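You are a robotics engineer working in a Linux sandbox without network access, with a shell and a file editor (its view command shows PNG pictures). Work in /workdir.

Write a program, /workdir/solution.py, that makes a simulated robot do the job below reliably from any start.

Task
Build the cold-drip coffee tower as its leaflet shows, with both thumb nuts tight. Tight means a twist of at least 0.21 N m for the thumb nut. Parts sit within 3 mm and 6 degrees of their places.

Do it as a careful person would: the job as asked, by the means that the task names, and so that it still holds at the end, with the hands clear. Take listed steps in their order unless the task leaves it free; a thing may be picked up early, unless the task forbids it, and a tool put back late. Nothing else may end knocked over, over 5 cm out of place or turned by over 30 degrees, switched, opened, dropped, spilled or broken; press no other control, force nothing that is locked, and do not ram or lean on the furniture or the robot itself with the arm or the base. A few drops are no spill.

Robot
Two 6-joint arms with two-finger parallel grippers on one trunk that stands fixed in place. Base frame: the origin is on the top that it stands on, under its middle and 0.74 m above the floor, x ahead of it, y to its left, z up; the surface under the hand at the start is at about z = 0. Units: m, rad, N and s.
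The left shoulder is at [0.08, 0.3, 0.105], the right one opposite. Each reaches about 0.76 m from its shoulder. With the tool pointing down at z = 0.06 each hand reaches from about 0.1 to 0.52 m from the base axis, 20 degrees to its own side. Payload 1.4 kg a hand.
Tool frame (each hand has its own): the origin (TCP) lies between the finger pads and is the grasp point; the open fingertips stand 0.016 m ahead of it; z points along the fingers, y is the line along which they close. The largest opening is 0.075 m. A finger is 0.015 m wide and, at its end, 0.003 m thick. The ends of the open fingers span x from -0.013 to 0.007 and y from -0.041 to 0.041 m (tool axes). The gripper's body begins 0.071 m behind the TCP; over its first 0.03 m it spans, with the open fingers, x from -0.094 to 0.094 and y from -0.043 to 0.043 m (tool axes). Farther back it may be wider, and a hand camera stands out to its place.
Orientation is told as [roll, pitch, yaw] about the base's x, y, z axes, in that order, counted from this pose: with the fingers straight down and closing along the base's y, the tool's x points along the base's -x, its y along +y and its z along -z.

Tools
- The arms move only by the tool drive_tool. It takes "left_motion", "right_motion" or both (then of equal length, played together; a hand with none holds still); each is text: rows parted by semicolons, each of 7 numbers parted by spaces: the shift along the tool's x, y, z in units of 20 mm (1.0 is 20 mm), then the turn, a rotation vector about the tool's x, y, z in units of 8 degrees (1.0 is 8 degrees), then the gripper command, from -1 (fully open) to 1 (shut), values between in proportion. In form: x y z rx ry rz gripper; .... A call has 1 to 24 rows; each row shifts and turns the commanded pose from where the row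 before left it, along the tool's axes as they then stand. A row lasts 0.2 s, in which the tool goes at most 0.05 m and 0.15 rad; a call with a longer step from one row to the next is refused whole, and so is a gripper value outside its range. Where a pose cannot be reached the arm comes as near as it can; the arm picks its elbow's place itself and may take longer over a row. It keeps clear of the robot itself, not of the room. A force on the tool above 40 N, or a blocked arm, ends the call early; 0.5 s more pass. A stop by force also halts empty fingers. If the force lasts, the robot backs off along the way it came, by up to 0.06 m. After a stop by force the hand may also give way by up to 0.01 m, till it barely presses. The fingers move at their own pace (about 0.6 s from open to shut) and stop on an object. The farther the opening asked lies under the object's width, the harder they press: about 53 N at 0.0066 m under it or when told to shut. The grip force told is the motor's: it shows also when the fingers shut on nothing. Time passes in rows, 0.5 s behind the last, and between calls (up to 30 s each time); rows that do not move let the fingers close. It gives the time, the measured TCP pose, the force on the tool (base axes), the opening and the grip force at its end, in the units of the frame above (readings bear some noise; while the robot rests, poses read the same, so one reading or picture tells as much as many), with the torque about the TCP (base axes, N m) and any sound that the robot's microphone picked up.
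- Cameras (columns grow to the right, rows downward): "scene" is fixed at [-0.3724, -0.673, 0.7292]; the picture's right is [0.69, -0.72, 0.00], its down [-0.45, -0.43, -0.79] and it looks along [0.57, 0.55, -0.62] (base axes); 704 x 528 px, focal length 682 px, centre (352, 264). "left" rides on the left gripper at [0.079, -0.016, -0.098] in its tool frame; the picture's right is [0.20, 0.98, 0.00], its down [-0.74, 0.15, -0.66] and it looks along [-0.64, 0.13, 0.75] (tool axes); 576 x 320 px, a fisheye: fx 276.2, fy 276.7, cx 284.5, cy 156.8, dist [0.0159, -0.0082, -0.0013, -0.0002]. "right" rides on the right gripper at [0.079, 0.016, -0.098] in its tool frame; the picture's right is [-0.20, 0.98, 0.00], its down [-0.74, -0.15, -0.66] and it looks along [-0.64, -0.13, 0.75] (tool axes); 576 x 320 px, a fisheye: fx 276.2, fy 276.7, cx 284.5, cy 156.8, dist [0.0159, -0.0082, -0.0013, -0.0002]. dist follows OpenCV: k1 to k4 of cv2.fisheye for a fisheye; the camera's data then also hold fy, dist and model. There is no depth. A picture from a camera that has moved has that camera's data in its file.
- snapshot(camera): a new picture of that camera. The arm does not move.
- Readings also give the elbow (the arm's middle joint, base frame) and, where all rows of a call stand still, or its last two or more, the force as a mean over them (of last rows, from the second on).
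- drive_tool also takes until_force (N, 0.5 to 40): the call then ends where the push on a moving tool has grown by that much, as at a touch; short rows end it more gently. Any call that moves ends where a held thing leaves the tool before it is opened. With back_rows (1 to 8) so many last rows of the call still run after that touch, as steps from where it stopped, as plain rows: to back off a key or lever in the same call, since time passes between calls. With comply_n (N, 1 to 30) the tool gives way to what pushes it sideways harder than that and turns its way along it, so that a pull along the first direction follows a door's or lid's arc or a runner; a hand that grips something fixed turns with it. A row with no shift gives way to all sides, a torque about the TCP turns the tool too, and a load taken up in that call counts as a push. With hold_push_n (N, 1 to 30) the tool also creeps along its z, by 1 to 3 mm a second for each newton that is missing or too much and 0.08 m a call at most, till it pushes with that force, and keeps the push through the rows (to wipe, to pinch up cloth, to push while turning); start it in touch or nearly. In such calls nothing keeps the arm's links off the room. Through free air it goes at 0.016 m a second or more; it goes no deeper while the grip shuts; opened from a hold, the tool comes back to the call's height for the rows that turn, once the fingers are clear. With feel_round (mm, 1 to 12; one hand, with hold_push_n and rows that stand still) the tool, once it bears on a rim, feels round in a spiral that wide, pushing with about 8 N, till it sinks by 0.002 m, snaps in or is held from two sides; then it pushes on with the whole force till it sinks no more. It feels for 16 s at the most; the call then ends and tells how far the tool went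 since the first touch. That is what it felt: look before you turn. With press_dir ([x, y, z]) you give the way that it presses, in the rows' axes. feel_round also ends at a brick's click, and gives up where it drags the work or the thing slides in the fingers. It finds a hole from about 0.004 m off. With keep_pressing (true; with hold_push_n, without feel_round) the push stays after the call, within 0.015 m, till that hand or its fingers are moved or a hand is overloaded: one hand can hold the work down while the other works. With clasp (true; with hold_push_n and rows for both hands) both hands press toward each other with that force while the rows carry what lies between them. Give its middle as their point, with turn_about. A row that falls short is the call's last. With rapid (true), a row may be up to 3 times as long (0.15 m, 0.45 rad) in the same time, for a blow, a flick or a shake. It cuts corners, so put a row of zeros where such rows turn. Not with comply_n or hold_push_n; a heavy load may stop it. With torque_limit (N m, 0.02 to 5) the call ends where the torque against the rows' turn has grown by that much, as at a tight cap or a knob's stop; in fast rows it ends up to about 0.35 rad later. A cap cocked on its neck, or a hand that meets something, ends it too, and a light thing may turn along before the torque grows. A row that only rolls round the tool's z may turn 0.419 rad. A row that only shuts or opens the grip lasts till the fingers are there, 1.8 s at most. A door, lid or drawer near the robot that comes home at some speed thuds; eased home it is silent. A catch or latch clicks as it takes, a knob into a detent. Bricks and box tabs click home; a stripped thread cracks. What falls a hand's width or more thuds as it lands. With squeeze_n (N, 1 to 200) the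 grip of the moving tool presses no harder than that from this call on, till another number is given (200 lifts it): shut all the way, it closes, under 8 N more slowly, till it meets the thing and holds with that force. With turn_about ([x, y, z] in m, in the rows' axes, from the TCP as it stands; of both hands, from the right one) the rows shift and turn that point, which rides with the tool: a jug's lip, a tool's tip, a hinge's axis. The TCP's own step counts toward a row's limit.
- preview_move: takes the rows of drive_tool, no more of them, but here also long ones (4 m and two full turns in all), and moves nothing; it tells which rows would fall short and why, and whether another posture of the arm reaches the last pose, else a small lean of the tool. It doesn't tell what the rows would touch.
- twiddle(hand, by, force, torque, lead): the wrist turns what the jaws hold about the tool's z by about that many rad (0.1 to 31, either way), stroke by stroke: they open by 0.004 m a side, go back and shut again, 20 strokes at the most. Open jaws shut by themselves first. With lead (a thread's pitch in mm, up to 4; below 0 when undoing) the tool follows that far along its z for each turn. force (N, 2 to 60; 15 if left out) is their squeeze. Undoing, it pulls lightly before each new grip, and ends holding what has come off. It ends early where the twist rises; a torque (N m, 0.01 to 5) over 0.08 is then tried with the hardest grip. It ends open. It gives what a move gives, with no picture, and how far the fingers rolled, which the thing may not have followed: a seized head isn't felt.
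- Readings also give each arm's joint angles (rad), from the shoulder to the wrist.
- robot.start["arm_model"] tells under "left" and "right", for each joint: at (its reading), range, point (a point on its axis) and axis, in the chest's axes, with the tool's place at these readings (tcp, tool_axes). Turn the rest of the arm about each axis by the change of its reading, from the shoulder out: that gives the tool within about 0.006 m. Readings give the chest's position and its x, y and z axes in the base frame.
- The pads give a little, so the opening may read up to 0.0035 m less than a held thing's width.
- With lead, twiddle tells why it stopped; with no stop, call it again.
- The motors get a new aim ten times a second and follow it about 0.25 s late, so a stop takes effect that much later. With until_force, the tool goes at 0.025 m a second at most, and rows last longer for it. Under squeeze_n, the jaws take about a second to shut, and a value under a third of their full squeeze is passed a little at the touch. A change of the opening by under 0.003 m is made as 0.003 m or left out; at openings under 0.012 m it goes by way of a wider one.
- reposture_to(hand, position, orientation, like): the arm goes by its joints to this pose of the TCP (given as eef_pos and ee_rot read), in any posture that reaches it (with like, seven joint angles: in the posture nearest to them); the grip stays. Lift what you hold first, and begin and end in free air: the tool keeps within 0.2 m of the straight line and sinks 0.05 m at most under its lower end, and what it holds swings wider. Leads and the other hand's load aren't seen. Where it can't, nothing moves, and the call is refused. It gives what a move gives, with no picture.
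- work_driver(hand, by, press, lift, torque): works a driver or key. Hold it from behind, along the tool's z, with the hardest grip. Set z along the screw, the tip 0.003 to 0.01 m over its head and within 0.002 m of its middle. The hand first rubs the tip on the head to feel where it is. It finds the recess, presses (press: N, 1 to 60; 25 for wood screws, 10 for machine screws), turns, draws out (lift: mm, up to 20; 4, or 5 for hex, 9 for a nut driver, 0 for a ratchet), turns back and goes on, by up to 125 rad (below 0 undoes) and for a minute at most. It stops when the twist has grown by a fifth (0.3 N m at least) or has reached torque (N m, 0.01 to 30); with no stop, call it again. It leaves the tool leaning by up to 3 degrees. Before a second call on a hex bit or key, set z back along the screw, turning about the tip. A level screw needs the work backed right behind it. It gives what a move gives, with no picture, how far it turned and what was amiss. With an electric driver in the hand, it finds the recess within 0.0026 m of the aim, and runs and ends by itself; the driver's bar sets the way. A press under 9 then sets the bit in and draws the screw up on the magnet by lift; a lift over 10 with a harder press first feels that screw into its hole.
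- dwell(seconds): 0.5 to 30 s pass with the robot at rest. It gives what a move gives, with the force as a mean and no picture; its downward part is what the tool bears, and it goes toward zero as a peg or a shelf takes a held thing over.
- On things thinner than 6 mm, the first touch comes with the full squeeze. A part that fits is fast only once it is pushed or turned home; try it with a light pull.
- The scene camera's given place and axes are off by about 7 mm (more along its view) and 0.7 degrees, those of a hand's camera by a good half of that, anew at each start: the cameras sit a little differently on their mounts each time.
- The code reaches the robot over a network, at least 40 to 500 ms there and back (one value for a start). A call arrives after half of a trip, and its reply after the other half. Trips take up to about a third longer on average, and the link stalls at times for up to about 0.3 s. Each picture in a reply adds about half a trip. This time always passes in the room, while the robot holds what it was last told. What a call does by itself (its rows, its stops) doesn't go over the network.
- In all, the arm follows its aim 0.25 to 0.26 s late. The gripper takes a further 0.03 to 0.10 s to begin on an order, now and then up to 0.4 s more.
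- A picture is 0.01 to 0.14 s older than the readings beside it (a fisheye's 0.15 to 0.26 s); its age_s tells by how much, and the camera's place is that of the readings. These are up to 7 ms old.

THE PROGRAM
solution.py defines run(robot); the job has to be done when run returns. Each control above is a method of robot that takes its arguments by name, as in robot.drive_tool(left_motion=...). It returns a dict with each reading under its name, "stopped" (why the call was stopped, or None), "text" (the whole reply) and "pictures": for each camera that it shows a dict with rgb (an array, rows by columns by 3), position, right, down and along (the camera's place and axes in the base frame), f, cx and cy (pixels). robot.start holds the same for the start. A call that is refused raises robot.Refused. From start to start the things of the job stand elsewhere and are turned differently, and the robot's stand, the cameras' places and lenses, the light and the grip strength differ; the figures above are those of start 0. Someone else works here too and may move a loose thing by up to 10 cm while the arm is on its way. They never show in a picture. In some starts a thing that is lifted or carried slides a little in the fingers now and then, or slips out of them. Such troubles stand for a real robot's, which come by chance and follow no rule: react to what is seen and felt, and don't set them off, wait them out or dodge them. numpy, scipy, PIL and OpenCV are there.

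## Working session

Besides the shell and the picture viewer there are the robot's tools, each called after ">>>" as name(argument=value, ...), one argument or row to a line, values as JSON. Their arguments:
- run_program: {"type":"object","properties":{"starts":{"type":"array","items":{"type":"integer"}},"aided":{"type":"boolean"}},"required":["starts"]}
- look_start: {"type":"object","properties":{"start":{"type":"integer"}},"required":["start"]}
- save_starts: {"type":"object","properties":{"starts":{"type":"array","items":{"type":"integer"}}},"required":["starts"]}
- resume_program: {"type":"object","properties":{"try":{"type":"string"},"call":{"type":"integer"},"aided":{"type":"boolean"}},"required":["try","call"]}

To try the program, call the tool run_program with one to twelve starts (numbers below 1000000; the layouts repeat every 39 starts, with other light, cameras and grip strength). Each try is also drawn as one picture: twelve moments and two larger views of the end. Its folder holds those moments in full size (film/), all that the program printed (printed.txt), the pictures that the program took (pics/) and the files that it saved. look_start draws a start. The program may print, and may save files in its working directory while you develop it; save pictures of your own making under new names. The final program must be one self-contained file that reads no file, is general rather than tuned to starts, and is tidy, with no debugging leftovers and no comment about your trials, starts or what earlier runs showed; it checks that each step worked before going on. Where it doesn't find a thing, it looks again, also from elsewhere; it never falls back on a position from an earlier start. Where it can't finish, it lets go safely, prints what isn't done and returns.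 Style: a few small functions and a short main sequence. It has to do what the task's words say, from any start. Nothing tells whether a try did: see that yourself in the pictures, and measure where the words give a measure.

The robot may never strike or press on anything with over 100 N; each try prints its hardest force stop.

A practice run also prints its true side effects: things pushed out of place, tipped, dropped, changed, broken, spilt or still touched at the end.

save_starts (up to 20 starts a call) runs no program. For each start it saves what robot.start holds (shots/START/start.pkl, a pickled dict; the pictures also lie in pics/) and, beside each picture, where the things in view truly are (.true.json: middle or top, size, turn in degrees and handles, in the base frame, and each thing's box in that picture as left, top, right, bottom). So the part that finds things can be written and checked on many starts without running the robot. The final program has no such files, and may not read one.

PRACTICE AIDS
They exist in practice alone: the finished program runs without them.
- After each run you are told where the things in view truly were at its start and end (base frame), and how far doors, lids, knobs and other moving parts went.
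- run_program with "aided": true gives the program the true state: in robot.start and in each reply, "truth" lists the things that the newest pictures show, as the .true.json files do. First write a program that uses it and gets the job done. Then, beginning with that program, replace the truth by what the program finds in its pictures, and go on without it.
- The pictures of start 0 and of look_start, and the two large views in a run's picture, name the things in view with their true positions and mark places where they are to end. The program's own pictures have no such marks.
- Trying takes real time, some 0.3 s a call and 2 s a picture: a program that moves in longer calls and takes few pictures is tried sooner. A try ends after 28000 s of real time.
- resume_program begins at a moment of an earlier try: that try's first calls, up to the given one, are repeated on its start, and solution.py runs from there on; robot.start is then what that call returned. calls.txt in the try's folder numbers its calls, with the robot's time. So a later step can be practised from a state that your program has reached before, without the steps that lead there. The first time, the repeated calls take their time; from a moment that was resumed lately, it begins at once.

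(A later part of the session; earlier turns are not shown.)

```bash
cd /workdir; cat src/d_see.py src/e_fit.py src/f_rig.py
```

```text
# ---------------------------------------------------------------- pictures

# Each material's mean and spread in red against blue, in greenness and in brightness, all as logarithms.
TINTS = {
    'blue': [(-.42, .028, 4.85), (.05, .016, .3)], 'table': [(.41, .066, 5.), (.08, .02, .3)],
    'wood': [(.5, -.018, 4.25), (.16, .026, .4)], 'brass': [(1.15, .32, 4.35), (.32, .11, .5)],
    'glass': [(-.15, .085, 5.1), (.12, .028, .3)], 'orange': [(.74, .087, 5.), (.09, .024, .32)],
    'steel': [(-.06, 0, 4.7), (.1, .025, .5)], 'dark': [(-.04, 0, 3.7), (.11, .028, .45)],
    'paper': [(.06, .025, 5.25), (.08, .02, .25)]}
COLOURS = [*TINTS, 'vague']
ALIKE = [('steel', 'dark', .7), ('dark', 'steel', .3), ('glass', 'paper', .3)]
GAMMA = 2.
BLUE = np.array([100, 128, 152])


def materials(rgb):
    """For each pixel, how likely it shows each material."""
    red, green, blue = np.log(np.moveaxis(rgb, -1, 0) + 8)
    tint = np.array([red - blue, green - (red + blue) / 2, (red + green + blue) / 3])
    likely = np.array([(1 + sum(((value - mean) / spread) ** 2 for value, mean, spread in zip(tint, *each)) / 6) ** -4.5
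                       / float(np.prod(each[1])) for each in TINTS.values()])
    likely /= likely.sum(0) + 3
    for material, like, part in ALIKE:
        likely[COLOURS.index(material)] += part * likely[COLOURS.index(like)] * (1 - likely[COLOURS.index(material)])
    return np.moveaxis(likely, 0, -1)


def balance(views):
    """The gains that give the board its usual blue in these pictures of one camera."""
    seen = []
    for view in views:
        pixels = np.mgrid[40:536:4, 2:320:4].reshape(2, -1).T
        rays = view.rays(pixels) @ view.pose[:3, :3].T
        ground = view.pose[:3, 3] + rays * (view.pose[2, 3] / np.maximum(-rays[:, 2:], 1e-3))
        rgb = view.rgb[pixels[:, 1], pixels[:, 0]].astype(float)
        seen.append(rgb[(abs(ground[:, :2] - [.32, 0]) < [.2, .6]).all(1) & (rgb[:, 2] > 1.18 * rgb[:, 0] + 4)])
    return np.float32(BLUE / np.median(np.vstack(seen), 0))


class View:
    """A hand camera's picture, with the state of the robot when it was taken."""

    def __init__(self, arm, picture, arms):
        self.arm, self.rgb = arm, picture['rgb']
        self.focal, self.centre = np.array([picture['f'], picture['fy']]), np.array([picture['cx'], picture['cy']])
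        self.lens = np.r_[picture['dist'][::-1], 1]
        self.joints = {each: (each.reading, each.map) for each in arms}
        self.limbs = arm.things()[:3] + [thing for each in arms if each is not arm for thing in each.things()]
        self.noise = np.zeros(6)
        self.locate()

    @cached_property
    def image(self):
        return np.uint16(np.minimum(cv2.GaussianBlur((self.rgb * self.arm.gains) ** GAMMA, (0, 0), .6), 65535))

    @cached_property
    def materials(self):
        return np.vstack([np.uint8(255 * materials(np.float32(strip) ** (1 / GAMMA))) for strip in np.split(self.image, 8)])

    def inside(self, pixels):
        return (abs(pixels - self.centre) < self.centre - 4).all(-1) & (norm(pixels - self.centre, axis=-1) < 290)

    def tool(self, arm):
        """An arm's tool pose, and its motion for a unit of each of the arm's errors but the mount's."""
        reading, error_map = self.joints[arm]
        q = reading + error_map @ arm.errors[:WOBBLE.stop] + self.noise * (arm is self.arm)
        return frames(arm.stand, q)[-1], np.hstack([twists(arm.stand, q) @ error_map, adjoint(arm.stand)])

    def locate(self):
        """Sets the camera's pose, and gives its motion for a unit of each of the arm's error terms."""
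        tool, motion = self.tool(self.arm)
        self.pose, self.limbs[0].local = tool @ self.arm.camera, tool
        return np.hstack([motion, adjoint(self.pose)])

    def pixels(self, points):
        """Where points of the base frame lie in the picture."""
        points = (points - self.pose[:3, 3]) @ self.pose[:3, :3]
        out = np.hypot(points[:, 0], points[:, 1]) + 1e-12
        angle = np.minimum(np.arctan2(out, points[:, 2]), 1.5)
        return points[:, :2] * (angle * np.polyval(self.lens, angle ** 2) / out)[:, None] * self.focal + self.centre

    def rays(self, pixels):
        """The lines of sight of pixels, in the camera's axes."""
        flat = (pixels - self.centre) / self.focal
        angle = out = norm(flat, axis=1) + 1e-12
        for _ in range(4):
            angle = out / np.polyval(self.lens, angle ** 2)
        return np.c_[flat * (np.sin(angle) / out)[:, None], np.cos(angle)]

    def pose_of(self, thing):
        return self.tool(thing.holder)[0] @ thing.local if thing.holder in self.joints else thing.pose

    def cast(self, things, rays):
        """The distance, thing's number and colour that each ray from the camera meets first."""
        reach, owner, colour = np.full(len(rays), np.inf), np.full(len(rays), -1), np.full(len(rays), -1)
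        intos = inv([self.pose_of(thing) for thing in things]) @ self.pose
        middles = ((np.array([thing.middle for thing in things]) - intos[:, :3, 3])[:, None] @ intos[:, :3, :3])[:, 0]
        clear = (middles ** 2).sum(1) - [thing.radius ** 2 for thing in things]
        for number in np.flatnonzero((clear < 0) | ((middles @ rays.T).max(1, initial=0) ** 2 > clear)):
            met, shown = things[number].meet(intos[number, :3, 3], rays @ intos[number, :3, :3].T)
            first = met < reach
            reach[first], owner[first], colour[first] = met[first], number, shown[first]
        return reach, owner, colour

    def own_hand(self):
        """The pixels that the camera's own fingers and palm cover."""
        mask = np.zeros(self.rgb.shape[:2], np.uint8)
        for solid in self.limbs[0].solids[:5]:
            spots = self.pixels(carry(self.limbs[0].pose, solid.points))
            cv2.fillConvexPoly(mask, cv2.convexHull(spots.round().astype(np.int32)), 1)
        return mask


def matches(views):
    """Features seen in two pictures: the pictures' numbers and the two lines of sight."""
    sift = cv2.SIFT_create(1200, contrastThreshold=.012, enable_precise_upscale=True)
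    features, pairs = [], []
    for view in views:
        free = np.uint8(cv2.dilate(view.own_hand(), np.ones((25, 25))) == 0)
        free[:, :30] = free[:, -35:] = 0
        spots, marks = sift.detectAndCompute(cv2.cvtColor(view.rgb, cv2.COLOR_RGB2GRAY), free)
        features.append((view.rays(np.array([spot.pt for spot in spots])), np.sqrt(marks / marks.sum(1)[:, None])))
    for i, (rays, marks) in enumerate(features):
        for j, (other_rays, other_marks) in enumerate(features[:i]):
            gaps = 2 - 2 * marks @ other_marks.T
            best, two = gaps.argmin(1), np.partition(gaps, 1, axis=1)
            good = (two[:, 0] < .55 * two[:, 1]) & (gaps.argmin(0)[best] == np.arange(len(best)))
            if good.sum() >= 8:
                pairs.append(np.c_[np.tile([i, j], (good.sum(), 1)), rays[good], other_rays[best[good]]])
    return np.vstack(pairs)


def calibrate(arms, views):
    """Sets the arms' errors so that the lines of sight of matched features meet; gives their covariance."""
    pairs = matches(views)
    first, second = pairs[:, :2].T.astype(int)
    size, columns = len(SPREAD), (pairs[:, :2, None].astype(int) * 6 + np.arange(6)).ravel()
    spread = np.r_[SPREAD, SPREAD, np.tile(SPREAD[WOBBLE], len(views))]
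    state = np.zeros(len(spread))
    for turn in range(22):
        motion = np.zeros((len(views), 6, len(state)))
        for i, view in enumerate(views):
            own = view.locate()
            motion[i, :, arms.index(view.arm) * size:][:, :size] = own
            motion[i, :, 2 * size + 6 * i:][:, :6] = own[:, WOBBLE]
        poses = np.array([view.pose for view in views])
        a, b = [(poses[index, :3, :3] @ rays[..., None])[..., 0] for index, rays in ((first, pairs[:, 2:5]), (second, pairs[:, 5:]))]
        from_a, from_b = poses[first, :3, 3], poses[second, :3, 3]
        across_a, across_b = np.cross(from_b - from_a, a), np.cross(b, from_b - from_a)
        scale = norm(np.c_[across_a, across_b], axis=1)
        miss = (across_a * b).sum(1) / scale
        pull = np.cross(a, b) - (miss / scale)[:, None] * (np.cross(a, across_a) + np.cross(across_b, b))
        slope = np.c_[-pull, np.cross(a, across_b) - np.cross(from_a, pull), pull, np.cross(b, across_a) + np.cross(from_b, pull)]
        width = max(.0015, .05 * .75 ** turn)
        weight = 1 / (1 + (miss / width) ** 2) / width
        slope = sparse.csr_matrix(((slope * (weight / scale)[:, None]).ravel(), columns, np.arange(len(miss) + 1) * 12),
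                                  (len(miss), 6 * len(views)))
        motion = motion.reshape(-1, len(state))
        information = motion.T @ (slope.T @ slope).toarray() @ motion + np.diag(spread ** -2)
        state -= np.linalg.solve(information, motion.T @ (slope.T @ (miss * weight)) + state / spread ** 2)
        for arm, errors in zip(arms, state[:2 * size].reshape(2, -1)):
            arm.errors = errors.copy()
            arm.correct()
        for view, noise in zip(views, state[2 * size:].reshape(-1, 6)):
            view.noise = noise
    for view in views:
        view.locate()
    return inv(information)[:2 * size, :2 * size]


# ---------------------------------------------------------------- fitting outlines

class Outline:
    """The edges that things should show in a view, and the edges found near them."""

    def __init__(self, view, things, scene):
        self.view = view
        eye, scene = view.pose[:3, 3], things + [each for each in scene if each not in things] + view.limbs
        lines = []
        for number, thing in enumerate(things):
            pose = view.pose_of(thing)
            gap = max(norm(pose[:3, 3] - eye), .1) * GAPS.get(thing.kind, .012)
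            parts = [line for solid in thing.solids for line in solid.edges(carry(inv(pose), eye[None])[0], gap)]
            points, ways = map(np.vstack, zip(*parts))
            lines.append(np.c_[carry(pose, points), ways @ pose[:3, :3].T, np.full(len(points), number)])
        lines = np.vstack(lines)
        lines = lines[view.inside(view.pixels(lines[:, :3]))]
        self.points, self.owner = lines[:, :3], lines[:, 6].astype(int)
        self.pixels = view.pixels(self.points)
        self.normals = unit(view.pixels(self.points + 1e-5 * lines[:, 3:6]) - self.pixels)[:, ::-1] * [1, -1]
        own, self.colours = self.sides(scene, .2)
        self.expected = np.where(own, self.colours, -1)
        self.keep(own.any(1) & (self.colours[:, 0] != self.colours[:, 1]) & (self.colours.max(1) < len(TINTS)))
        self.keep((self.sides(scene, 1.8)[1] == self.colours).all(1))
        slope = np.stack([((view.pixels(self.points + step) - self.pixels) * self.normals).sum(1)
                          for step in 1e-5 * np.eye(3)], 1) / 1e-5
        self.slope = np.c_[slope, np.cross(self.points, slope)]

    def keep(self, chosen):
        for name, values in vars(self).items():
            if isinstance(values, np.ndarray):
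                setattr(self, name, values[chosen])

    def across(self, offsets):
        return self.pixels[:, None] + np.reshape(offsets, (-1, 1)) * self.normals[:, None]

    def sides(self, scene, offset):
        """On either side of each edge point: whether its own thing shows there, and the colour."""
        rays = self.view.rays(self.across([-offset, offset]).reshape(-1, 2))
        _, owner, colour = self.view.cast(scene, rays)
        return owner.reshape(-1, 2) == self.owner[:, None], colour.reshape(-1, 2)

    def search(self, reach):
        """Sets the offsets and strengths of the likeliest edges within reach pixels of each point."""
        offsets = np.arange(-reach - 3, reach + 3.1)
        spots = np.float32(self.across(offsets))
        profile = np.stack([ndimage.map_coordinates(plane, spots.T[::-1], np.float32, order=1, mode='nearest').T
                            for plane in self.view.image.transpose(2, 0, 1)], -1)
        change = norm(profile[:, 2:] - profile[:, :-2], axis=-1)
        before, here, after = change[:, 1:-3], change[:, 2:-2], change[:, 3:-1]
        profile **= 1 / GAMMA
        contrast = ((profile[:, 4:-2] - profile[:, 2:-4]) ** 2).sum(-1)
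        strength = (here > before) * (here >= after) * contrast / (contrast + 12 ** 2) * self.view.inside(spots[:, 3:-3])
        found = offsets[3:-3] + (after - before) / np.maximum(4 * here - 2 * (before + after), 1e-6)
        self.sharp = np.minimum((strength * np.exp(-found ** 2)).sum(1), 1)
        likely, rows = materials(profile), np.arange(len(profile))
        ends = likely[:, 1:-5], likely[:, 5:-1]
        for side in 0, 1:
            inner, outer = [end[rows, :, self.expected[:, side]] for end in (ends[side], ends[1 - side])]
            agrees = np.clip(1.5 * (inner - outer) + .3 * inner + .03, 0, 1)
            strength *= np.where(self.expected[:, side, None] >= 0, agrees, 1)
        best = np.argsort(-strength * np.exp(-(offsets[3:-3] / reach) ** 2), axis=1)[:, :4]
        self.found, self.strength = np.take_along_axis(found, best, 1), np.take_along_axis(strength, best, 1)


# The angle between edge points as the camera sees them, where it is not the usual one, and their noise in pixels.
GAPS, NOISE = {'board': .04, 'nut': .006, 'leaflet': .04}, 2.


def fit(views, things, scene, arms, covariance, rounds):
    """Moves the things, and the arms' errors, so that the outlines meet their edges in the views.

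    The state holds the errors of each arm, then a small step of each thing. Gives its new covariance
    and, for each thing, how many of its edge points were in view, which part of them was found
    in its colours, and which part in any colours.
    """
    size, errors, poses = len(SPREAD), [arm.errors for arm in arms], [thing.local for thing in things]
    state, prior, doubt = np.zeros(len(covariance)), inv(covariance), covariance
    for turn in range(rounds):
        slopes, outlines = [], []
        for view in views:
            motion = np.zeros((len(things), 6, len(state)))
            for number, thing in enumerate(things):
                motion[number, :, size * len(arms) + 6 * number:][:, :6] = adjoint(view.pose_of(thing))
                if thing.holder in arms:
                    motion[number, :, size * arms.index(thing.holder):][:, :MOUNT.start] = view.tool(thing.holder)[1]
                elif thing.holder in things:
                    motion[number, :, size * len(arms) + 6 * things.index(thing.holder):][:, :6] = adjoint(thing.holder.pose)
            if view.arm in arms:
                motion[:, :, size * arms.index(view.arm):][:, :, :size] -= view.locate()
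            outline = Outline(view, things, scene)
            slope = np.zeros((len(outline.owner), len(state)))
            for number in np.unique(outline.owner):
                slope[outline.owner == number] = outline.slope[outline.owner == number] @ motion[number]
            outline.doubt = np.minimum(np.sqrt((slope @ doubt * slope).sum(1)), 12) * (1 if turn == 0 else 2) + .3 * (rounds - turn)
            outline.search(int(4 + 2.2 * outline.doubt.max(initial=0)))
            slopes.append(slope)
            outlines.append(outline)
        slope, start = np.vstack(slopes), state
        found, strength, sharp, widths, owner = [np.concatenate([getattr(outline, name) for outline in outlines])
                                                 for name in ('found', 'strength', 'sharp', 'doubt', 'owner')]
        for cooling in 1, 1, .7, .5, .35, .2, .1, 0, 0:
            width = np.hypot(.7, widths * cooling)[:, None]
            share = strength * np.exp(-((found - (slope @ (state - start))[:, None]) / width) ** 2 / 2)
            trust = share.sum(1) / (share.sum(1) + .15)
            target = (share * found).sum(1) / (share.sum(1) + 1e-12) + slope @ start
            weighted = slope.T * trust / (NOISE ** 2 + (widths * cooling) ** 2)
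            doubt = inv(prior + weighted @ slope)
            state = doubt @ (weighted @ target)
        for arm, old, step in zip(arms, errors, state[:size * len(arms)].reshape(-1, size)):
            arm.errors = old + step
            arm.correct()
        for thing, old, step in zip(things, poses, state[size * len(arms):].reshape(-1, 6)):
            thing.local = old @ nudge(step)
    counts = np.bincount(owner, minlength=len(things))
    parts = [np.bincount(owner, each, len(things)) / np.maximum(counts, 1) for each in (trust, sharp)]
    return (doubt + doubt.T) / 2, dict(zip(things, zip(counts, *parts)))


# ---------------------------------------------------------------- the robot

# Joint angles of the left arm, mirrored for the right, from which the cameras cover the table.
SURVEY = np.array([
    [0, -.09, 1.25, 1.36, 0, 0], [-.6, -.3, 1.45, 1.35, -.1, -.8], [-.73, -.66, 1.79, 1.21, -.36, -1.61],
    [-.09, -.31, 1.66, 1.24, .46, -1.9], [.55, -.85, 1.98, 1.3, .57, -1.9], [1.18, -.52, 1.82, 1.4, .63, -1.9],
    [.7, -.23, 1.48, 1.47, .83, -1.9], [.7, -.45, 1.5, 1.4, .35, .1], [1.03, -.25, 1.47, 1.21, .2, 1.9],
    [.15, .11, 1.41, 1.47, -.77, 1.78], [-.06, -.61, 1.83, 1.27, -.7, 1.86], [-.89, -.71, 1.95, 1.43, -.69, 1.9],
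    [-.99, -.33, 1.66, 1.47, -.61, 1.9], [-.47, -.27, 1.45, 1.35, -.07, .97]])
PARK = np.array([1.2, .4, 1, 1.35, 0, 0])


def mirrored(arm, q):
    return q * [arm.side, 1, 1, 1, arm.side, arm.side]


class Rig:
    """The robot and what it knows of the things around it."""

    def __init__(self, robot):
        self.robot, self.rng = robot, np.random.default_rng(0)
        self.arms = [Arm(name, robot.start) for name in SIDES]
        self.things, self.support, self.covariance = [], {}, np.diag(np.tile(SPREAD, 2) ** 2)
        self.lost, self.setbacks = [], 0
        self.mast = Thing('mast', spin(1, -.2))
        self.fixed = [Thing('table', shift()), self.mast] + [Thing('foot', shift(.06, .3 * side)) for side in (1, -1)]

    def other(self, arm):
        return self.arms[arm is self.arms[0]]

    def one(self, kind):
        return next(thing for thing in self.things + self.lost if thing.kind == kind)

    def call(self, control, aims, **arguments):
        """Uses a control that leaves some arms with new commands, and takes in the readings."""
        try:
            reply = getattr(self.robot, control)(**arguments)
        except self.robot.Refused as refusal:
            raise Stopped(refusal) from None
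        for number, arm in enumerate(self.arms):
            before, arm.aim = arm.reading, aims.get(arm, arm.aim)
            arm.read(reply)
            keep, wobble = np.exp(-norm(arm.reading - before) / .25), number * len(SPREAD) + np.r_[WOBBLE]
            self.covariance[wobble] *= keep
            self.covariance[:, wobble] *= keep
            self.covariance[wobble, wobble] += (1 - keep ** 2) * SPREAD[WOBBLE] ** 2
            arm.errors[WOBBLE] *= keep
            arm.correct()
        return reply

    # ---- moving

    def drive(self, aims, **options):
        """Plays commands, given for each arm that moves."""
        aims = {arm: arm.spaced(each) for arm, each in aims.items()}
        length = max(map(len, aims.values()))
        for i in range(0, length, 24):
            parts = {arm: (each + each[-1:] * length)[i:min(i + 24, length)] for arm, each in aims.items()}
            rows = {arm.name + '_motion': arm.rows(part) for arm, part in parts.items()}
            reply = self.call('drive_tool', {arm: part[-1] for arm, part in parts.items()}, **rows, **options)
            if reply['stopped'] or any('out of reach' in key for key in reply):
                for arm in aims:
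                    self.relax(arm)
                raise Stopped(reply['stopped'] or 'a pose was out of reach')

    def relax(self, arm):
        """Makes the place where an arm stands its command."""
        arm.aim = np.clip(arm.reading, LOW + .005, HIGH - .005)
        pose = frames(arm.plan, arm.aim)[-1] @ DOWN
        self.call('reposture_to', {}, hand=arm.name, position=pose[:3, 3].tolist(),
                  orientation=Rotation.from_matrix(pose[:3, :3]).as_euler('xyz').tolist())

    def follow(self, arm, *paths, pace=1., free=True, **options):
        """Takes an arm along dense joint paths, one after the other."""
        if not np.isfinite(np.vstack(paths)).all():
            raise Trouble('a pose is out of reach')
        path = np.vstack([paced(each, pace) for each in paths])
        self.drive({arm: arm.aims([*path, path[-1]])}, **options)
        if free:
            arm.learn(abs(path[-1] - path[max(-6, -len(path))]) > .01, .3)

    def slide(self, arm, goal, **options):
        self.follow(arm, straight(arm, arm.pose, goal), **options)

    def creep(self, arm, goal, points, tolerance):
        """Brings an arm the last millimetres to a tool pose, judged at some points, reversing few joints."""
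        target = solve(arm.stand, goal)
        weights = [np.c_[np.eye(3), np.cross(point, np.eye(3))] * [[1], [1], [.4]] / len(points) ** .5 for point in points]
        effect = np.vstack(weights + [.04 * np.eye(6)[3:]]) @ twists(arm.stand, target)
        levers, stuck = norm(effect, axis=0), np.zeros(6, bool)
        for _ in range(4):
            miss = effect @ (target - arm.q)
            if not norm(miss) > tolerance:
                break
            options = []
            for flips in np.ndindex(*[2] * 6):
                way = np.where(arm.way < 0, -1, 1) * (1 - 2 * np.array(flips))
                step, rest = nnls(np.vstack([effect * way, np.diag(.15 * levers)]), np.r_[miss, np.zeros(6)])
                options.append((np.hypot(rest, .0015 * norm(levers * flips)), step * way))
            step = min(options, key=lambda option: option[0])[1]
            step[abs(step) * levers < .05 * MM] = 0
            way, before = np.sign(step), arm.reading
            turned = np.where(way < 0, *arm.drag(arm.q)) - .002 * way
            lead = np.where(way * arm.way < 0, turned, arm.aim - arm.reading + .0015 * way * stuck)
            lead = np.clip(lead, *arm.drag(arm.q) + [[-.012], [.012]])
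            arm.way = np.where(way, way, arm.way)
            self.drive({arm: [arm.command(arm.q + step, lead)] * 2})
            moved = (arm.reading - before) * way
            stuck = moved < .3 * abs(step)
            arm.learn(moved > .0012, .6)

    def space(self, arm, openings=None, more=()):
        things = [thing for thing in self.things if thing is not arm.held]
        load = [carry(arm.held.local, arm.held.points)] if arm.held else []
        things += [self.mast] + self.other(arm).things() + list(more)
        return Space(arm, things, [arm.width] if openings is None else openings, load)

    def travel(self, arm, goal, opening=None):
        """Takes an arm to joint angles by a clear way; the fingers move only where they have room."""
        if opening and abs(opening - arm.opening) > MM:
            here, there = self.space(arm, np.linspace(arm.width, opening, 4))(np.array([arm.q, goal]))
            if here < .003:
                self.travel(arm, goal if there > .003 else mirrored(arm, PARK))
            self.grip(arm, opening)
        if abs(goal - arm.q).max() > .04:
            corners = route(self.space(arm), arm.q, goal, self.rng)
            self.follow(arm, *map(between, corners, corners[1:]))

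    def grip(self, arm, opening, **options):
        arm.opening = opening
        self.drive({arm: [arm.aim]}, **options)

    # ---- seeing

    def snap(self, arm):
        return View(arm, self.robot.snapshot(camera=arm.name)['pictures'][arm.name], self.arms)

    def survey(self):
        """Raises both hands and takes pictures from all round."""
        views = []
        for q in [None, *SURVEY]:
            goals = {arm: arm.q - [0, 0, .65, 0, 0, 0] if q is None else mirrored(arm, q) for arm in self.arms}
            paths = {arm: paced(between(arm.q, goal)) for arm, goal in goals.items()}
            self.drive({arm: arm.aims([*path, path[-1]]) for arm, path in paths.items()})
            for arm in self.arms:
                arm.opening = SHUT
                if q is not None:
                    views.append(self.snap(arm))
        return views

    def doubt(self, thing, spread, frame=None, fresh=False):
        """Adds doubt about a thing's pose, in the axes of a frame given in its own; fresh forgets the old."""
        if thing not in self.things:
            self.things.append(thing)
            self.covariance = block_diag(self.covariance, np.zeros((6, 6)))
        own = 2 * len(SPREAD) + 6 * self.things.index(thing) + np.arange(6)
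        if fresh:
            self.covariance[own] = self.covariance[:, own] = 0
        root = (np.eye(6) if frame is None else adjoint(frame)) * np.multiply(spread, [MM] * 3 + [DEG] * 3)
        self.covariance[np.ix_(own, own)] += root @ root.T + 1e-12 * np.eye(6)

    def loosen(self, thing, amount, fresh=False):
        """Adds doubt in every direction, such that a thing's surface may be off by about so many mm."""
        angle = amount * MM / norm(thing.points - thing.middle, axis=1).mean() / DEG
        level = thing.pose[2, 2] > np.cos(DEG) and not fresh
        self.doubt(thing, np.array([amount] * 3 + [angle] * 3) * [1, 1, 1 - level / 2, 1 - .9 * level, 1 - .9 * level, 1], shift(*thing.middle), fresh)

    def lose(self, thing):
        """Forgets where a thing is."""
        own = 2 * len(SPREAD) + 6 * self.things.index(thing) + np.arange(6)
        self.covariance = np.delete(np.delete(self.covariance, own, 0), own, 1)
        if thing.holder in self.arms:
            thing.holder.held = None
        thing.local, thing.holder, thing.missed = thing.pose, None, 0
        self.things.remove(thing)
        self.lost.append(thing)

    def fasten(self, thing, holder):
        """Lets a thing ride on another from now on."""
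        thing.local, thing.holder = inv(holder.pose) @ thing.pose, holder
        self.loosen(thing, .5, fresh=True)

    def absorb(self, views, rounds=4):
        """Brings the arms' errors and all poses up to date with some pictures."""
        self.covariance, found = fit(views, self.things, self.things + self.fixed, self.arms, self.covariance, rounds)
        self.found = found  # DEV
        self.support = {thing: (count, max(coloured, .7 * sharp)) for thing, (count, coloured, sharp) in found.items()}

    def look(self, *arms, first=None):
        """Takes in a new picture from each of some hands, and notes the things that fail to show in them."""
        for thing in self.things:
            self.doubt(thing, (.1, .1, .03, .02, .02, .05))
        views = [self.snap(arm) for arm in arms]
        if first:
            first(views)
        self.absorb(views)
        for thing, (count, support) in self.support.items():
            thing.missed = max(0, thing.missed + min(count, 80) * (.25 - support))
```

```bash
cd /workdir; cat src/g_find.py src/h_plan.py
```

```text
# ---------------------------------------------------------------- finding things

FIXTURES = ('board', 'leaflet')
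# How a loose thing may rest: the tilts of its axis, and whether that tilt is free to change.
ATTITUDES = [([0], 0), ([.2, .4, .8], 1), ([np.pi / 2], 0), ([np.pi], 0), ([2.5], 1)]
POSTURES = {'board': 1, 'leaflet': 1, 'base': 2, 'shelf': 2, 'tube': 3, 'lid': 5}


class Votes:
    """For each cell of the space over the table, the share of the views that show each material there."""
    LOW, HIGH = np.array([0, -.7, -.016]), np.array([.68, .76, .104])

    def __init__(self, views, known, cell):
        self.cell, self.shape = cell, ((self.HIGH - self.LOW) / cell).round().astype(int)
        self.shares, depths = np.zeros((self.shape.prod(), len(TINTS)), np.uint8), []
        coarse = np.mgrid[2:320:4, 2:576:4][::-1].reshape(2, -1).T
        for view in views:
            depth = np.where(view.inside(coarse), view.cast(known + view.limbs, view.rays(coarse))[0], 0)
            depths.append(ndimage.minimum_filter(depth.reshape(80, 144), 3))
        for first in range(0, len(self.shares), 20000):
            cells = self.places(np.arange(first, min(first + 20000, len(self.shares))))
            sums, counts = np.zeros((len(cells), len(TINTS)), int), np.zeros((len(cells), 1))
            for view, depth in zip(views, depths):
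                column, row = view.pixels(cells).round().astype(int).T
                seen = np.flatnonzero((column >= 0) & (column < 576) & (row >= 0) & (row < 320))
                seen = seen[norm(cells[seen] - view.pose[:3, 3], axis=1) < depth[row[seen] // 4, column[seen] // 4]]
                sums[seen] += view.materials[row[seen], column[seen]]
                counts[seen] += 1
            self.shares[first:first + 20000] = sums / np.maximum(counts + .5, 2.5)

    def places(self, numbers):
        return np.transpose(np.unravel_index(numbers, self.shape)) * self.cell + self.LOW

    def mismatch(self, poses, points, colours, expected):
        """How little the votes around each pose follow those that a thing would get: 0 fully, 1 not at all."""
        cells = np.clip(((carry(poses, points) - self.LOW) / self.cell + .5).astype(int), 0, self.shape - 1)
        shares = self.shares[np.ravel_multi_index(np.moveaxis(cells, -1, 0), self.shape), colours] / 255
        pattern = (expected - expected.mean()) / expected.std()
        return 1 - shares @ pattern / len(pattern) / np.hypot(shares.std(-1), .1)


@lru_cache(None)
def template(kind):
    """Points in and around a thing, counted from its middle, each with a colour and the votes that it would get."""
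    thing, rng = Thing(kind, shift()), np.random.default_rng(0)
    points = thing.points[rng.integers(len(thing.points), size=9000)]
    points = points + rng.normal(0, {'board': (.06, .06, .004), 'leaflet': .04, 'base': .02}.get(kind, .012), points.shape)
    points = points[(points[:, 2] > -.012) & (points[:, 2] < .09)]
    shares = np.zeros((len(points), len(COLOURS) + 1))
    for heading, tilt in zip(np.arange(24) * 2.4, np.linspace(.3, 1.1, 24)):
        for_each = pointing(np.sin(heading) if kind == 'leaflet' else heading, tilt)[:3, 2]
        eye = thing.middle - for_each * (3 if kind == 'board' else .4)
        shares[np.arange(len(points)), thing.meet(eye, unit(points - eye))[1]] += 1 / 24
    weights = shares[:, :len(TINTS)].mean(0)
    colours = rng.choice(len(TINTS), len(points), p=unit(weights ** .35 * (weights > .08 * weights.max())) ** 2)
    expected = shares[np.arange(len(points)), colours]
    chosen = rng.choice(len(points), 500, replace=False, p=unit(.3 + abs(expected - .4)) ** 2)
    return points[chosen] - thing.middle, colours[chosen], expected[chosen]


def distinct(poses, costs, count, gap):
    """The numbers of cheap poses that differ in place or in the way they point, with not too many in one place."""
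    costs, chosen = costs.copy(), []
    while len(chosen) < count and costs.min() < np.inf:
        chosen.append(costs.argmin())
        turned, away = norm(poses[:, :3, 2:] - poses[chosen[-1], :3, 2:], axis=1).T * [[2], [1 / gap]]
        costs += np.where(np.hypot(turned, away) < 1, np.inf, (away < 4) * .6 / count)
    return chosen


def guesses(votes, kind, tilts, free, rng):
    """The likeliest poses of a kind of thing in one attitude, found by climbing from random ones."""
    thing, (points, colours, expected) = Thing(kind, shift()), template(kind)
    count, size, main = 6000, norm(points, axis=1).mean(), np.bincount(colours, expected).argmax()
    seeds = votes.places(np.flatnonzero(votes.shares[:, main] > 100))
    if not len(seeds):
        return []
    yaws, rolls = rng.uniform(-np.pi, np.pi, (2, count)) * (.02 if kind in FIXTURES else 1)
    poses = shift(*seeds[rng.integers(len(seeds), size=count)].T) @ spin(2, yaws) @ spin(1, rng.choice(tilts, count)) @ spin(2, rolls)
    poses = poses @ shift(*-rng.choice(points[(colours == main) & (expected > .6)], count).T)
    lowest = poses[:, 2, 3] + (poses[:, 2, :3] @ (thing.points[::1 + len(thing.points) // 80] - thing.middle).T).min(1)
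    poses[:, 2, 3] += rng.choice([0] if kind in FIXTURES else [0, .01, .01, .035], count) - lowest
    costs = np.concatenate([votes.mismatch(some, points[:200], colours[:200], expected[:200]) for some in np.split(poses, 12)])
    for keep, rounds, reach in (200, 14, .3), (50, 25, .15), (20, 40, .06):
        poses = poses[distinct(poses, costs, keep, .3 * size)]
        costs = votes.mismatch(poses, points, colours, expected)
        for _ in range(rounds):
            steps = rng.normal(0, reach, (len(poses), 6)) * (rng.random((len(poses), 6)) < .5)
            tried = nudge(steps * ([size, size, 0, 0, 0, .3] if kind in FIXTURES else [size, size, .02, free, free, 1]))
            tried[:, :3, :3], tried[:, :3, 3] = tried[:, :3, :3] @ poses[:, :3, :3], tried[:, :3, 3] + poses[:, :3, 3]
            new = votes.mismatch(tried, points, colours, expected)
            poses[new < costs], costs = tried[new < costs], np.minimum(new, costs)
    return [(costs[i], poses[i] @ shift(*-thing.middle)) for i in distinct(poses, costs, 7, .5 * size)]


def showing(views, thing, scene):
    """The nearest views in which a thing is mostly in sight."""
    def share(view):
        points = carry(inv(view.pose) @ view.pose_of(thing), thing.points[::1 + len(thing.points) // 40])
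        free = view.cast(scene + view.limbs, unit(points))[0] > norm(points, axis=1) - .01
        return (free & view.inside(view.pixels(carry(view.pose, points)))).mean()

    views = sorted(views, key=lambda view: norm(view.pose[:3, 3] - thing.centre))
    return list(islice((view for view in views if share(view) > (.2 if thing.kind in FIXTURES else .45)), 9))


def explained(views, thing, scene):
    """By how much area, on average over the views, a thing makes the pictures look more as they do."""
    gains = [0]
    for view in views:
        spots = view.pixels(carry(view.pose_of(thing), thing.points))
        low, high = np.maximum(spots.min(0), 0).astype(int), np.minimum(spots.max(0) + 1, [576, 320]).astype(int)
        stride = 1 + int(np.prod(np.maximum(high - low, 0)) ** .5 / 50)
        pixels = np.mgrid[low[0]:high[0]:stride, low[1]:high[1]:stride].reshape(2, -1).T
        rays = view.rays(pixels)
        (reach, _, colour), (behind, _, usual) = view.cast([thing], rays), view.cast(scene + view.limbs, rays)
        shown = (reach < behind + .002) & view.inside(pixels)
        likely = np.c_[view.materials[pixels[shown, 1], pixels[shown, 0]] / 255, np.full(shown.sum(), .2)]
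        rows = np.arange(len(likely))
        gains.append((likely[rows, colour[shown]] - likely[rows, usual[shown]]) @ (reach[shown] * stride / view.focal[0]) ** 2)
    return sum(gains) / (len(views) + .5)


def plausible(thing, scene):
    """1 for a thing that rests upright on others; less if it hovers, sinks into them or is upside down."""
    gap = min(other.distance(carry(thing.pose, thing.points)).min() for other in scene)
    return (.3 + .7 * np.exp(-(gap / .0045) ** 4)) * (.7 if thing.pose[2, 2] < -.2 else 1)


class Guess:
    """A thing fitted alone to the views, starting from a pose, with a score for how well it accounts for them."""

    def __init__(self, kind, pose, views, scene, level=False):
        self.thing = thing = Thing(kind, pose)
        self.views, self.support = showing(views, thing, scene), 0
        spread = [8, 8, .1, .01, .01, 1.5] if kind in FIXTURES else [3, 3, .2, .05, .05, 5] if level else [3, 3, 3, 5, 5, 5]
        root = adjoint(shift(*thing.middle)) * np.multiply(spread, [MM] * 3 + [DEG] * 3)
        if self.views:
            count, support, _ = fit(self.views, [thing], scene, [], root @ root.T, 4)[1][thing]
            self.support = support * count / (count + 20) * (1.12 if level else 1)
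        self.rate(scene)

    def rate(self, scene):
        self.score = self.support * plausible(self.thing, scene) * explained(self.views, self.thing, scene)


def levelled(thing, scene):
    """The pose of a nearly upright thing when it stands level on what is under its middle."""
    x, y, z = thing.centre
    heights = [z - other.meet(carry(inv(other.pose), np.array([[x, y, z]]))[0], -other.pose[2:3, :3])[0][0] for other in scene]
    return shift(x, y, max(0, *heights)) @ spin(2, np.arctan2(thing.pose[1, 0], thing.pose[0, 0])) @ shift(*-thing.middle * [1, 1, 0])


def flipped(thing):
    """A thing's pose with its bulkiest part the other way up."""
    bulk = shift(*max(thing.solids, key=lambda solid: len(solid.points)).ball[0])
    return thing.pose @ bulk @ spin(0, np.pi) @ inv(bulk)


def bore_shade(views, pose):
    """How much darker than its rim the upper mouth of a nut's bore shows; its outline is alike either way up."""
    rings = spin(2, np.arange(12) * np.pi / 6)[:, :3, 0] * np.array([.003, .006])[:, None, None] + [0, 0, .014 * (pose[2, 2] > 0)]
    reds = [ndimage.map_coordinates(view.rgb[..., 0] + 8., view.pixels(carry(pose, np.vstack(rings))).T[::-1], order=1, mode='nearest')
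            for view in views]
    return np.diff(np.log(reds).reshape(-1, 2, 12).mean((0, 2)))[0]


def polished(best, scene, rng):
    """The best of a guess and of fits that start near it."""
    kind, middle = best.thing.kind, shift(*best.thing.middle)
    tries, lean = {'board': (12, 0), 'leaflet': (12, 0), 'nut': (36, .6)}.get(kind, (7, .12))
    for _ in range(tries):
        if best.support > .72:
            break
        step = rng.normal(0, [.002, .002, .002, lean, lean, .05] if lean else [.015, .015, 0, 0, 0, .03])
        best = max(best, Guess(kind, best.thing.pose @ middle @ nudge(step) @ inv(middle), best.views, scene), key=lambda guess: guess.score)
    if best.thing.pose[2, 2] < -.2:
        best = max(best, Guess(kind, flipped(best.thing), best.views, scene), key=lambda guess: guess.score)
    if best.thing.pose[2, 2] > .85:
        best = max(best, Guess(kind, levelled(best.thing, scene), best.views, scene, True), key=lambda guess: guess.score)
    return best


def haunts(rig, thing):
    """Where a thing that has gone missing may be: where it was last seen, where it stood before, and in the tower."""
    poses = [] if thing.rested is None else [thing.pose, thing.rested]
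    for step in STEPS:
        if poses and step.kind == thing.kind and rig.one('base') in rig.things:
            poses += [rig.one('base').pose @ shift(step.x * MM, 0, z * MM) for z in range(int(step.seat), int(step.rim) + 7, 6)]
    return poses


def find(rig, views, kinds, need):
    """Looks in the views for the lost things of some kinds; tells whether any showed with the needed support."""
    for view in views:
        view.locate()
    scene, wanted, count = rig.things + rig.fixed, [thing for thing in rig.lost if thing.kind in kinds], len(rig.lost)
    cell = .008 if all(thing.kind in ('base', *FIXTURES) for thing in wanted) else .0045
    votes = Votes(views, [thing for thing in scene if thing.kind not in ('table', 'board')], cell)
    options = [Guess(thing.kind, pose, views, scene) for thing in wanted for pose in haunts(rig, thing)]
    for kind in sorted({thing.kind for thing in wanted}):
        found = [guess for attitude in ATTITUDES[:POSTURES.get(kind, 4)] for guess in guesses(votes, kind, *attitude, rig.rng)]
        options += [Guess(kind, pose, views, scene) for cost, pose in found if cost < min(cost for cost, _ in found) + .27]
    while options:
        best = max(options, key=lambda guess: guess.score)
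        options.remove(best)
        best = polished(best, scene, rig.rng) if best.support > .17 and best.score > 0 else best
        rig.guesses = getattr(rig, 'guesses', []) + [best]  # DEV
        if best.support > need and best.score > 0:
            thing = next(thing for thing in rig.lost if thing.kind == best.thing.kind)
            thing.local = thing.rested = best.thing.pose
            thing.unclear = best.support < .52 or thing.pose[2, 2] < -.2 or thing.kind == 'nut'
            best.thing = thing  # DEV
            rig.lost.remove(thing)
            rig.doubt(thing, (8, 8, .1, .01, .01, 1)) if thing.kind in FIXTURES else rig.loosen(thing, 1.5)
            scene = rig.things + rig.fixed
            options = [guess for guess in options if any(guess.thing.kind == other.kind for other in rig.lost)]
            for guess in options:
                if norm(guess.thing.centre - thing.centre) < .2:
                    guess.rate(scene)
    return len(rig.lost) < count


# ---------------------------------------------------------------- planning

# The leaflet's steps. In mm on the base: where a part goes, the height at which it rests, the height at
# which it begins to fit closely, and how far it may slide home by itself; then the part that centres it.
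Step = namedtuple('Step', 'kind x seat rim drop within')
STEPS = [Step('carafe', 0, 25, 28, 0, None),
         Step('tube', -75, 25, 219, 45, None), Step('tube', 75, 25, 219, 45, None),
         Step('shelf', 0, 105, 219, 30, None),
         Step('grounds', 0, 99, 115, 0, None), Step('strainer', 0, 119.5, 153, 12, 'grounds'),
         Step('tube', -75, 115, 219, 20, None), Step('tube', 75, 115, 219, 20, None),
         Step('shelf', 0, 195, 219, 0, None),
         Step('nut', -75, 213, 219, 0, None), Step('nut', 75, 213, 219, 0, None),
         Step('flask', 0, 184.5, 194.5, 0, None), Step('lid', 0, 256, 263, 0, 'flask')]
# Ways to hold round parts, the best first. In mm: their width, the point of the fingers that meets their axis, and its heights.
HOLDS = {'carafe': [(58, 0, (36, 50, 20))], 'tube': [(18, 6, (65, 71)), (18, 12, (65,))], 'grounds': [(52, 0, (36, 44, 24))],
         'strainer': [(43.4, 7, (37, 42, 15))], 'flask': [(58, 0, (48, 62, 34))], 'lid': [(18, 9, (24, 27)), (58, 10, (11, 16))],
         'nut': [(27.6, 10, (10, 11.5, 13, 4, 1))]}
UP = np.array([0, 0, 1.])


class Seat(Thing):
    """A part as it would rest on the base or on the board."""

    def __init__(self, kind, holder, local, rim=0., drop=0.):
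        super().__init__(kind, local)
        self.holder, self.rim, self.drop = holder, rim, drop

    def above(self, height):
        """The shift that raises a pose square off the holder."""
        return shift(*self.holder.pose[:3, 2] * height)


def seat_of(rig, step):
    x, y = rig.one(step.within).local[:2, 3] / 2 if step.within else (step.x * MM, 0)
    return Seat(step.kind, rig.one('base'), shift(x, y, step.seat * MM), (step.rim - step.seat) * MM, step.drop * MM)


def free_seats(rig, thing, attitudes):
    """Places on the board with room all round, where a part can rest in one of some attitudes."""
    board, seats = rig.one('board'), []
    others = [other for other in rig.things if other not in (thing, board)] + [Thing('board', board.pose, board.solids[2:])]
    for x, y, yaw, which in rig.rng.uniform([-.15, -.41, -np.pi, 0], [.15, .41, np.pi, len(attitudes)], (500, 4)):
        local = shift(x, y) @ spin(2, yaw) @ attitudes[int(which)] @ shift(*-thing.middle)
        points = carry(local, thing.points)
        seat = Seat(thing.kind, board, shift(z=.01 - points[:, 2].min()) @ local)
        points = carry(seat.pose, thing.points[::3]) if (abs(points[:, :2]) < [.158, .42]).all() else None
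        if points is not None and min(other.distance(points).min() for other in others) > .025:
            seats.append(seat)
    return seats[:40]


def attitudes(kind):
    """The ways in which a part rests safely: the flask only lying, flat parts only upright."""
    return [spin(1, np.pi / 2)] if kind == 'flask' else [shift()] + [spin(1, np.pi / 2)] * (kind not in ('shelf', 'lid'))


def grasps(kind):
    """Tool poses in a part's own frame, with their costs, for each width between the fingers."""
    if kind == 'shelf':
        arms = [(x, 0, heading) for x in (46, 57) for heading in (0, np.pi)]
        ring = [(28.7 * np.cos(a), 28.7 * np.sin(a), a + side * np.pi / 2) for a in np.arange(50, 131, 10) * DEG for side in (-1, 1)]
        sets = [(28, 10, (10, 12), arms, 0), (16, 10, (10, 12), ring, 1)]
    else:
        sets = [(*hold, [(0, 0, 0)], 6 * rank) for rank, hold in enumerate(HOLDS[kind])]
    for width, depth, heights, spots, cost in sets:
        options = [(shift(x * MM, y * MM, z * MM) @ pointing(heading, tilt * DEG) @ shift(MM, 0, -depth * MM),
                    cost + abs(z / heights[0] - 1) * 3 + (tilt / 70) ** 2)
                   for x, y, heading in spots for z in heights for tilt in [*range(-100, 101, 5), *range(110, 151, 5), *range(-150, -109, 5)]]
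        yield width * MM, *map(np.array, zip(*options))


def turns(kind):
    """The turns about its axis that leave a part as it is."""
    return spin(2, np.arange(0, 360, 180 if kind == 'shelf' else 10) * DEG)


def spread(width):
    """The opening that clears a part."""
    return min(OPEN, width + (.013 if width < .017 else .02))


def backed(poses, distance):
    """Tool poses drawn back and up."""
    return shift(*np.moveaxis(distance * unit(UP - poses[..., :3, 2]), -1, 0)) @ poses


def tighter(space, poses, ease):
    """Lowers the ease of each way, which is 0 where it is blocked, to what these tool poses on it leave."""
    ease, open_ = ease.copy(), ease > 0
    q = solve(space.arm.stand, poses[open_])
    ease[open_] = np.minimum(ease[open_], np.maximum(np.minimum(space(q) / .003, (space.arm.slack(q) - .035) / .08), 0))
    return ease


def strain(ease):
    return np.where(ease > 0, 3 * np.exp(-ease), np.inf)


def pick_costs(space, tools):
    """What it costs to come to each tool pose, and to lift a part from there."""
    ease = np.full(tools.shape[:-2], 9.)
    for poses in tools, backed(tools, .02), backed(tools, .05), shift(z=.035) @ tools:
        ease = tighter(space, poses, ease)
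    return strain(ease)


def put_costs(space, tools, seat):
    """What it costs to lower a part to each tool pose at its seat, and how far above it to let go."""
    ease, best, drop = np.full(tools.shape[:-2], 9.), np.full(tools.shape[:-2], np.inf), np.zeros(tools.shape[:-2])
    top = seat.rim + .02
    for height in np.r_[np.linspace(top, seat.drop, 2 + int(top / .035))[:-1], np.linspace(seat.drop, 0, 1 + int(seat.drop / .0059))]:
        poses = seat.above(height) @ tools
        ease = tighter(space, poses, ease)
        if height <= seat.drop:
            cost = strain(tighter(space, backed(poses, .045), tighter(space, backed(poses, .02), ease))) + height / .012
            best, drop = np.minimum(best, cost), np.where(cost < best, height, drop)
    return best, drop


def lone_space(rig, arm, *openings, skip=()):
    """The room of an empty hand while the other arm is parked."""
    other = rig.other(arm)
    things = [thing for thing in rig.things if thing is not arm.held and thing not in skip]
    return Space(arm, things + [rig.mast] + other.things(mirrored(other, PARK), SHUT), openings)


Grasp = namedtuple('Grasp', 'cost arm thing pose width')


def best_grasps(rig, things, seat, skip=()):
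    """For each of the things, the cheapest way to take it such that it can be put in the seat; cheapest first."""
    best = {thing: Grasp(np.inf, None, thing, None, None) for thing in things}
    near = [thing for thing in things if norm(thing.centre - seat.centre) < .06]
    for arm in rig.arms:
        for width, poses, costs in grasps(seat.kind):
            turned = turns(seat.kind)[:, None] @ poses
            costs = costs + put_costs(lone_space(rig, arm, width, spread(width), skip=[*skip, *near]), seat.pose @ turned, seat)[0].min(0)
            turned, costs = turned[:, costs < np.inf], costs[costs < np.inf]
            for thing in things if len(costs) else ():
                total = costs + pick_costs(lone_space(rig, arm, spread(width), skip=skip), thing.pose @ turned)
                total += rig.rng.uniform(0, rig.setbacks, total.shape)
                index = np.unravel_index(total.argmin(), total.shape)
                if total[index] < best[thing].cost:
                    best[thing] = Grasp(total[index], arm, thing, turned[index], width)
    return sorted(best.values(), key=lambda grasp: grasp.cost)


def detour(rig, things, seat):
    """For a part that cannot go straight to its seat: a grasp, and a place to set it down and take it anew.

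    A part that is upside down is turned over as far as a hand can lean.
    """
    thing = things[rig.rng.integers(len(things))]
    lean = np.arccos(np.clip(thing.pose[2, 2], -1, 1))
    onward = best_grasps(rig, free_seats(rig, thing, [spin(1, lean - 80 * DEG)] if lean > 2.2 else attitudes(thing.kind)), seat, [thing])
    for later in sorted(onward, key=lambda grasp: min(grasp.cost, 30) + norm(grasp.thing.centre - thing.centre) / .1):
        grasp = best_grasps(rig, [thing], later.thing)[0]
        if grasp.cost < np.inf:
            return grasp, later.thing
    rig.lose(thing)
    raise Trouble('no way to take the %s' % seat.kind)


def vantage(rig, arm, points, keep_clear=(), across=UP, slope=.35):
    """Joint angles from which an arm's camera has a good view of some points, best at right angles to a line."""
    count, rng, middle = 30000, rig.rng, np.mean(points, 0)
    sight = unit(np.c_[rng.uniform(-.85, .85, count), rng.uniform(-.42, .15, count), np.ones(count)])
    reach = rng.uniform(.12, .42, count)
    tools = shift(*middle) @ pointing(rng.uniform(-np.pi, np.pi, count), rng.uniform(-.9, 1.1, count)) @ spin(0, rng.normal(0, .35, count))
    tools = tools @ shift(*-carry(arm.camera, sight * reach[:, None]).T)
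    q, cameras = solve(arm.stand, tools), tools @ arm.camera
    seen, lines = carry(inv(cameras), np.array(points)), unit(middle - cameras[:, :3, 3])
    cost = reach / .06 + ((lines[:, 2] + slope) / .3) ** 2 + np.nan_to_num(abs(q - arm.q).max(1))
    cost += 4 * (unit(lines[:, :2]) @ unit(across[:2])) ** 2
    cost += 3 * (abs(seen[..., :2]) > seen[..., 2:] * [1.2, .5]).any(-1).sum(1)
    order, space = np.argsort(cost), rig.space(arm, more=keep_clear)
    order = order[arm.slack(q[order]) > .06]
    order = np.array(list(islice((i for some in np.array_split(order, 60) for i in some[space(q[some]) > .012]), 80)))
    screens = [thing for thing in rig.things if thing.kind not in FIXTURES] + rig.other(arm).things()
    for i in order:
        eye, own = cameras[i, :3, 3], Thing('hand', tools[i], hand(arm.side, 4))
        rays = np.vstack([point + np.outer(np.linspace(.03, norm(eye - point) - .025, 30), unit(eye - point)) for point in points])
        gaps = np.min([thing.distance(rays) for thing in screens + [own]], 0).reshape(len(points), -1).min(1)
        cost[i] += 5 * np.clip(1 - gaps / .008, 0, 1).sum()
    return q[order[cost[order].argmin()]] if len(order) else mirrored(arm, PARK)
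```

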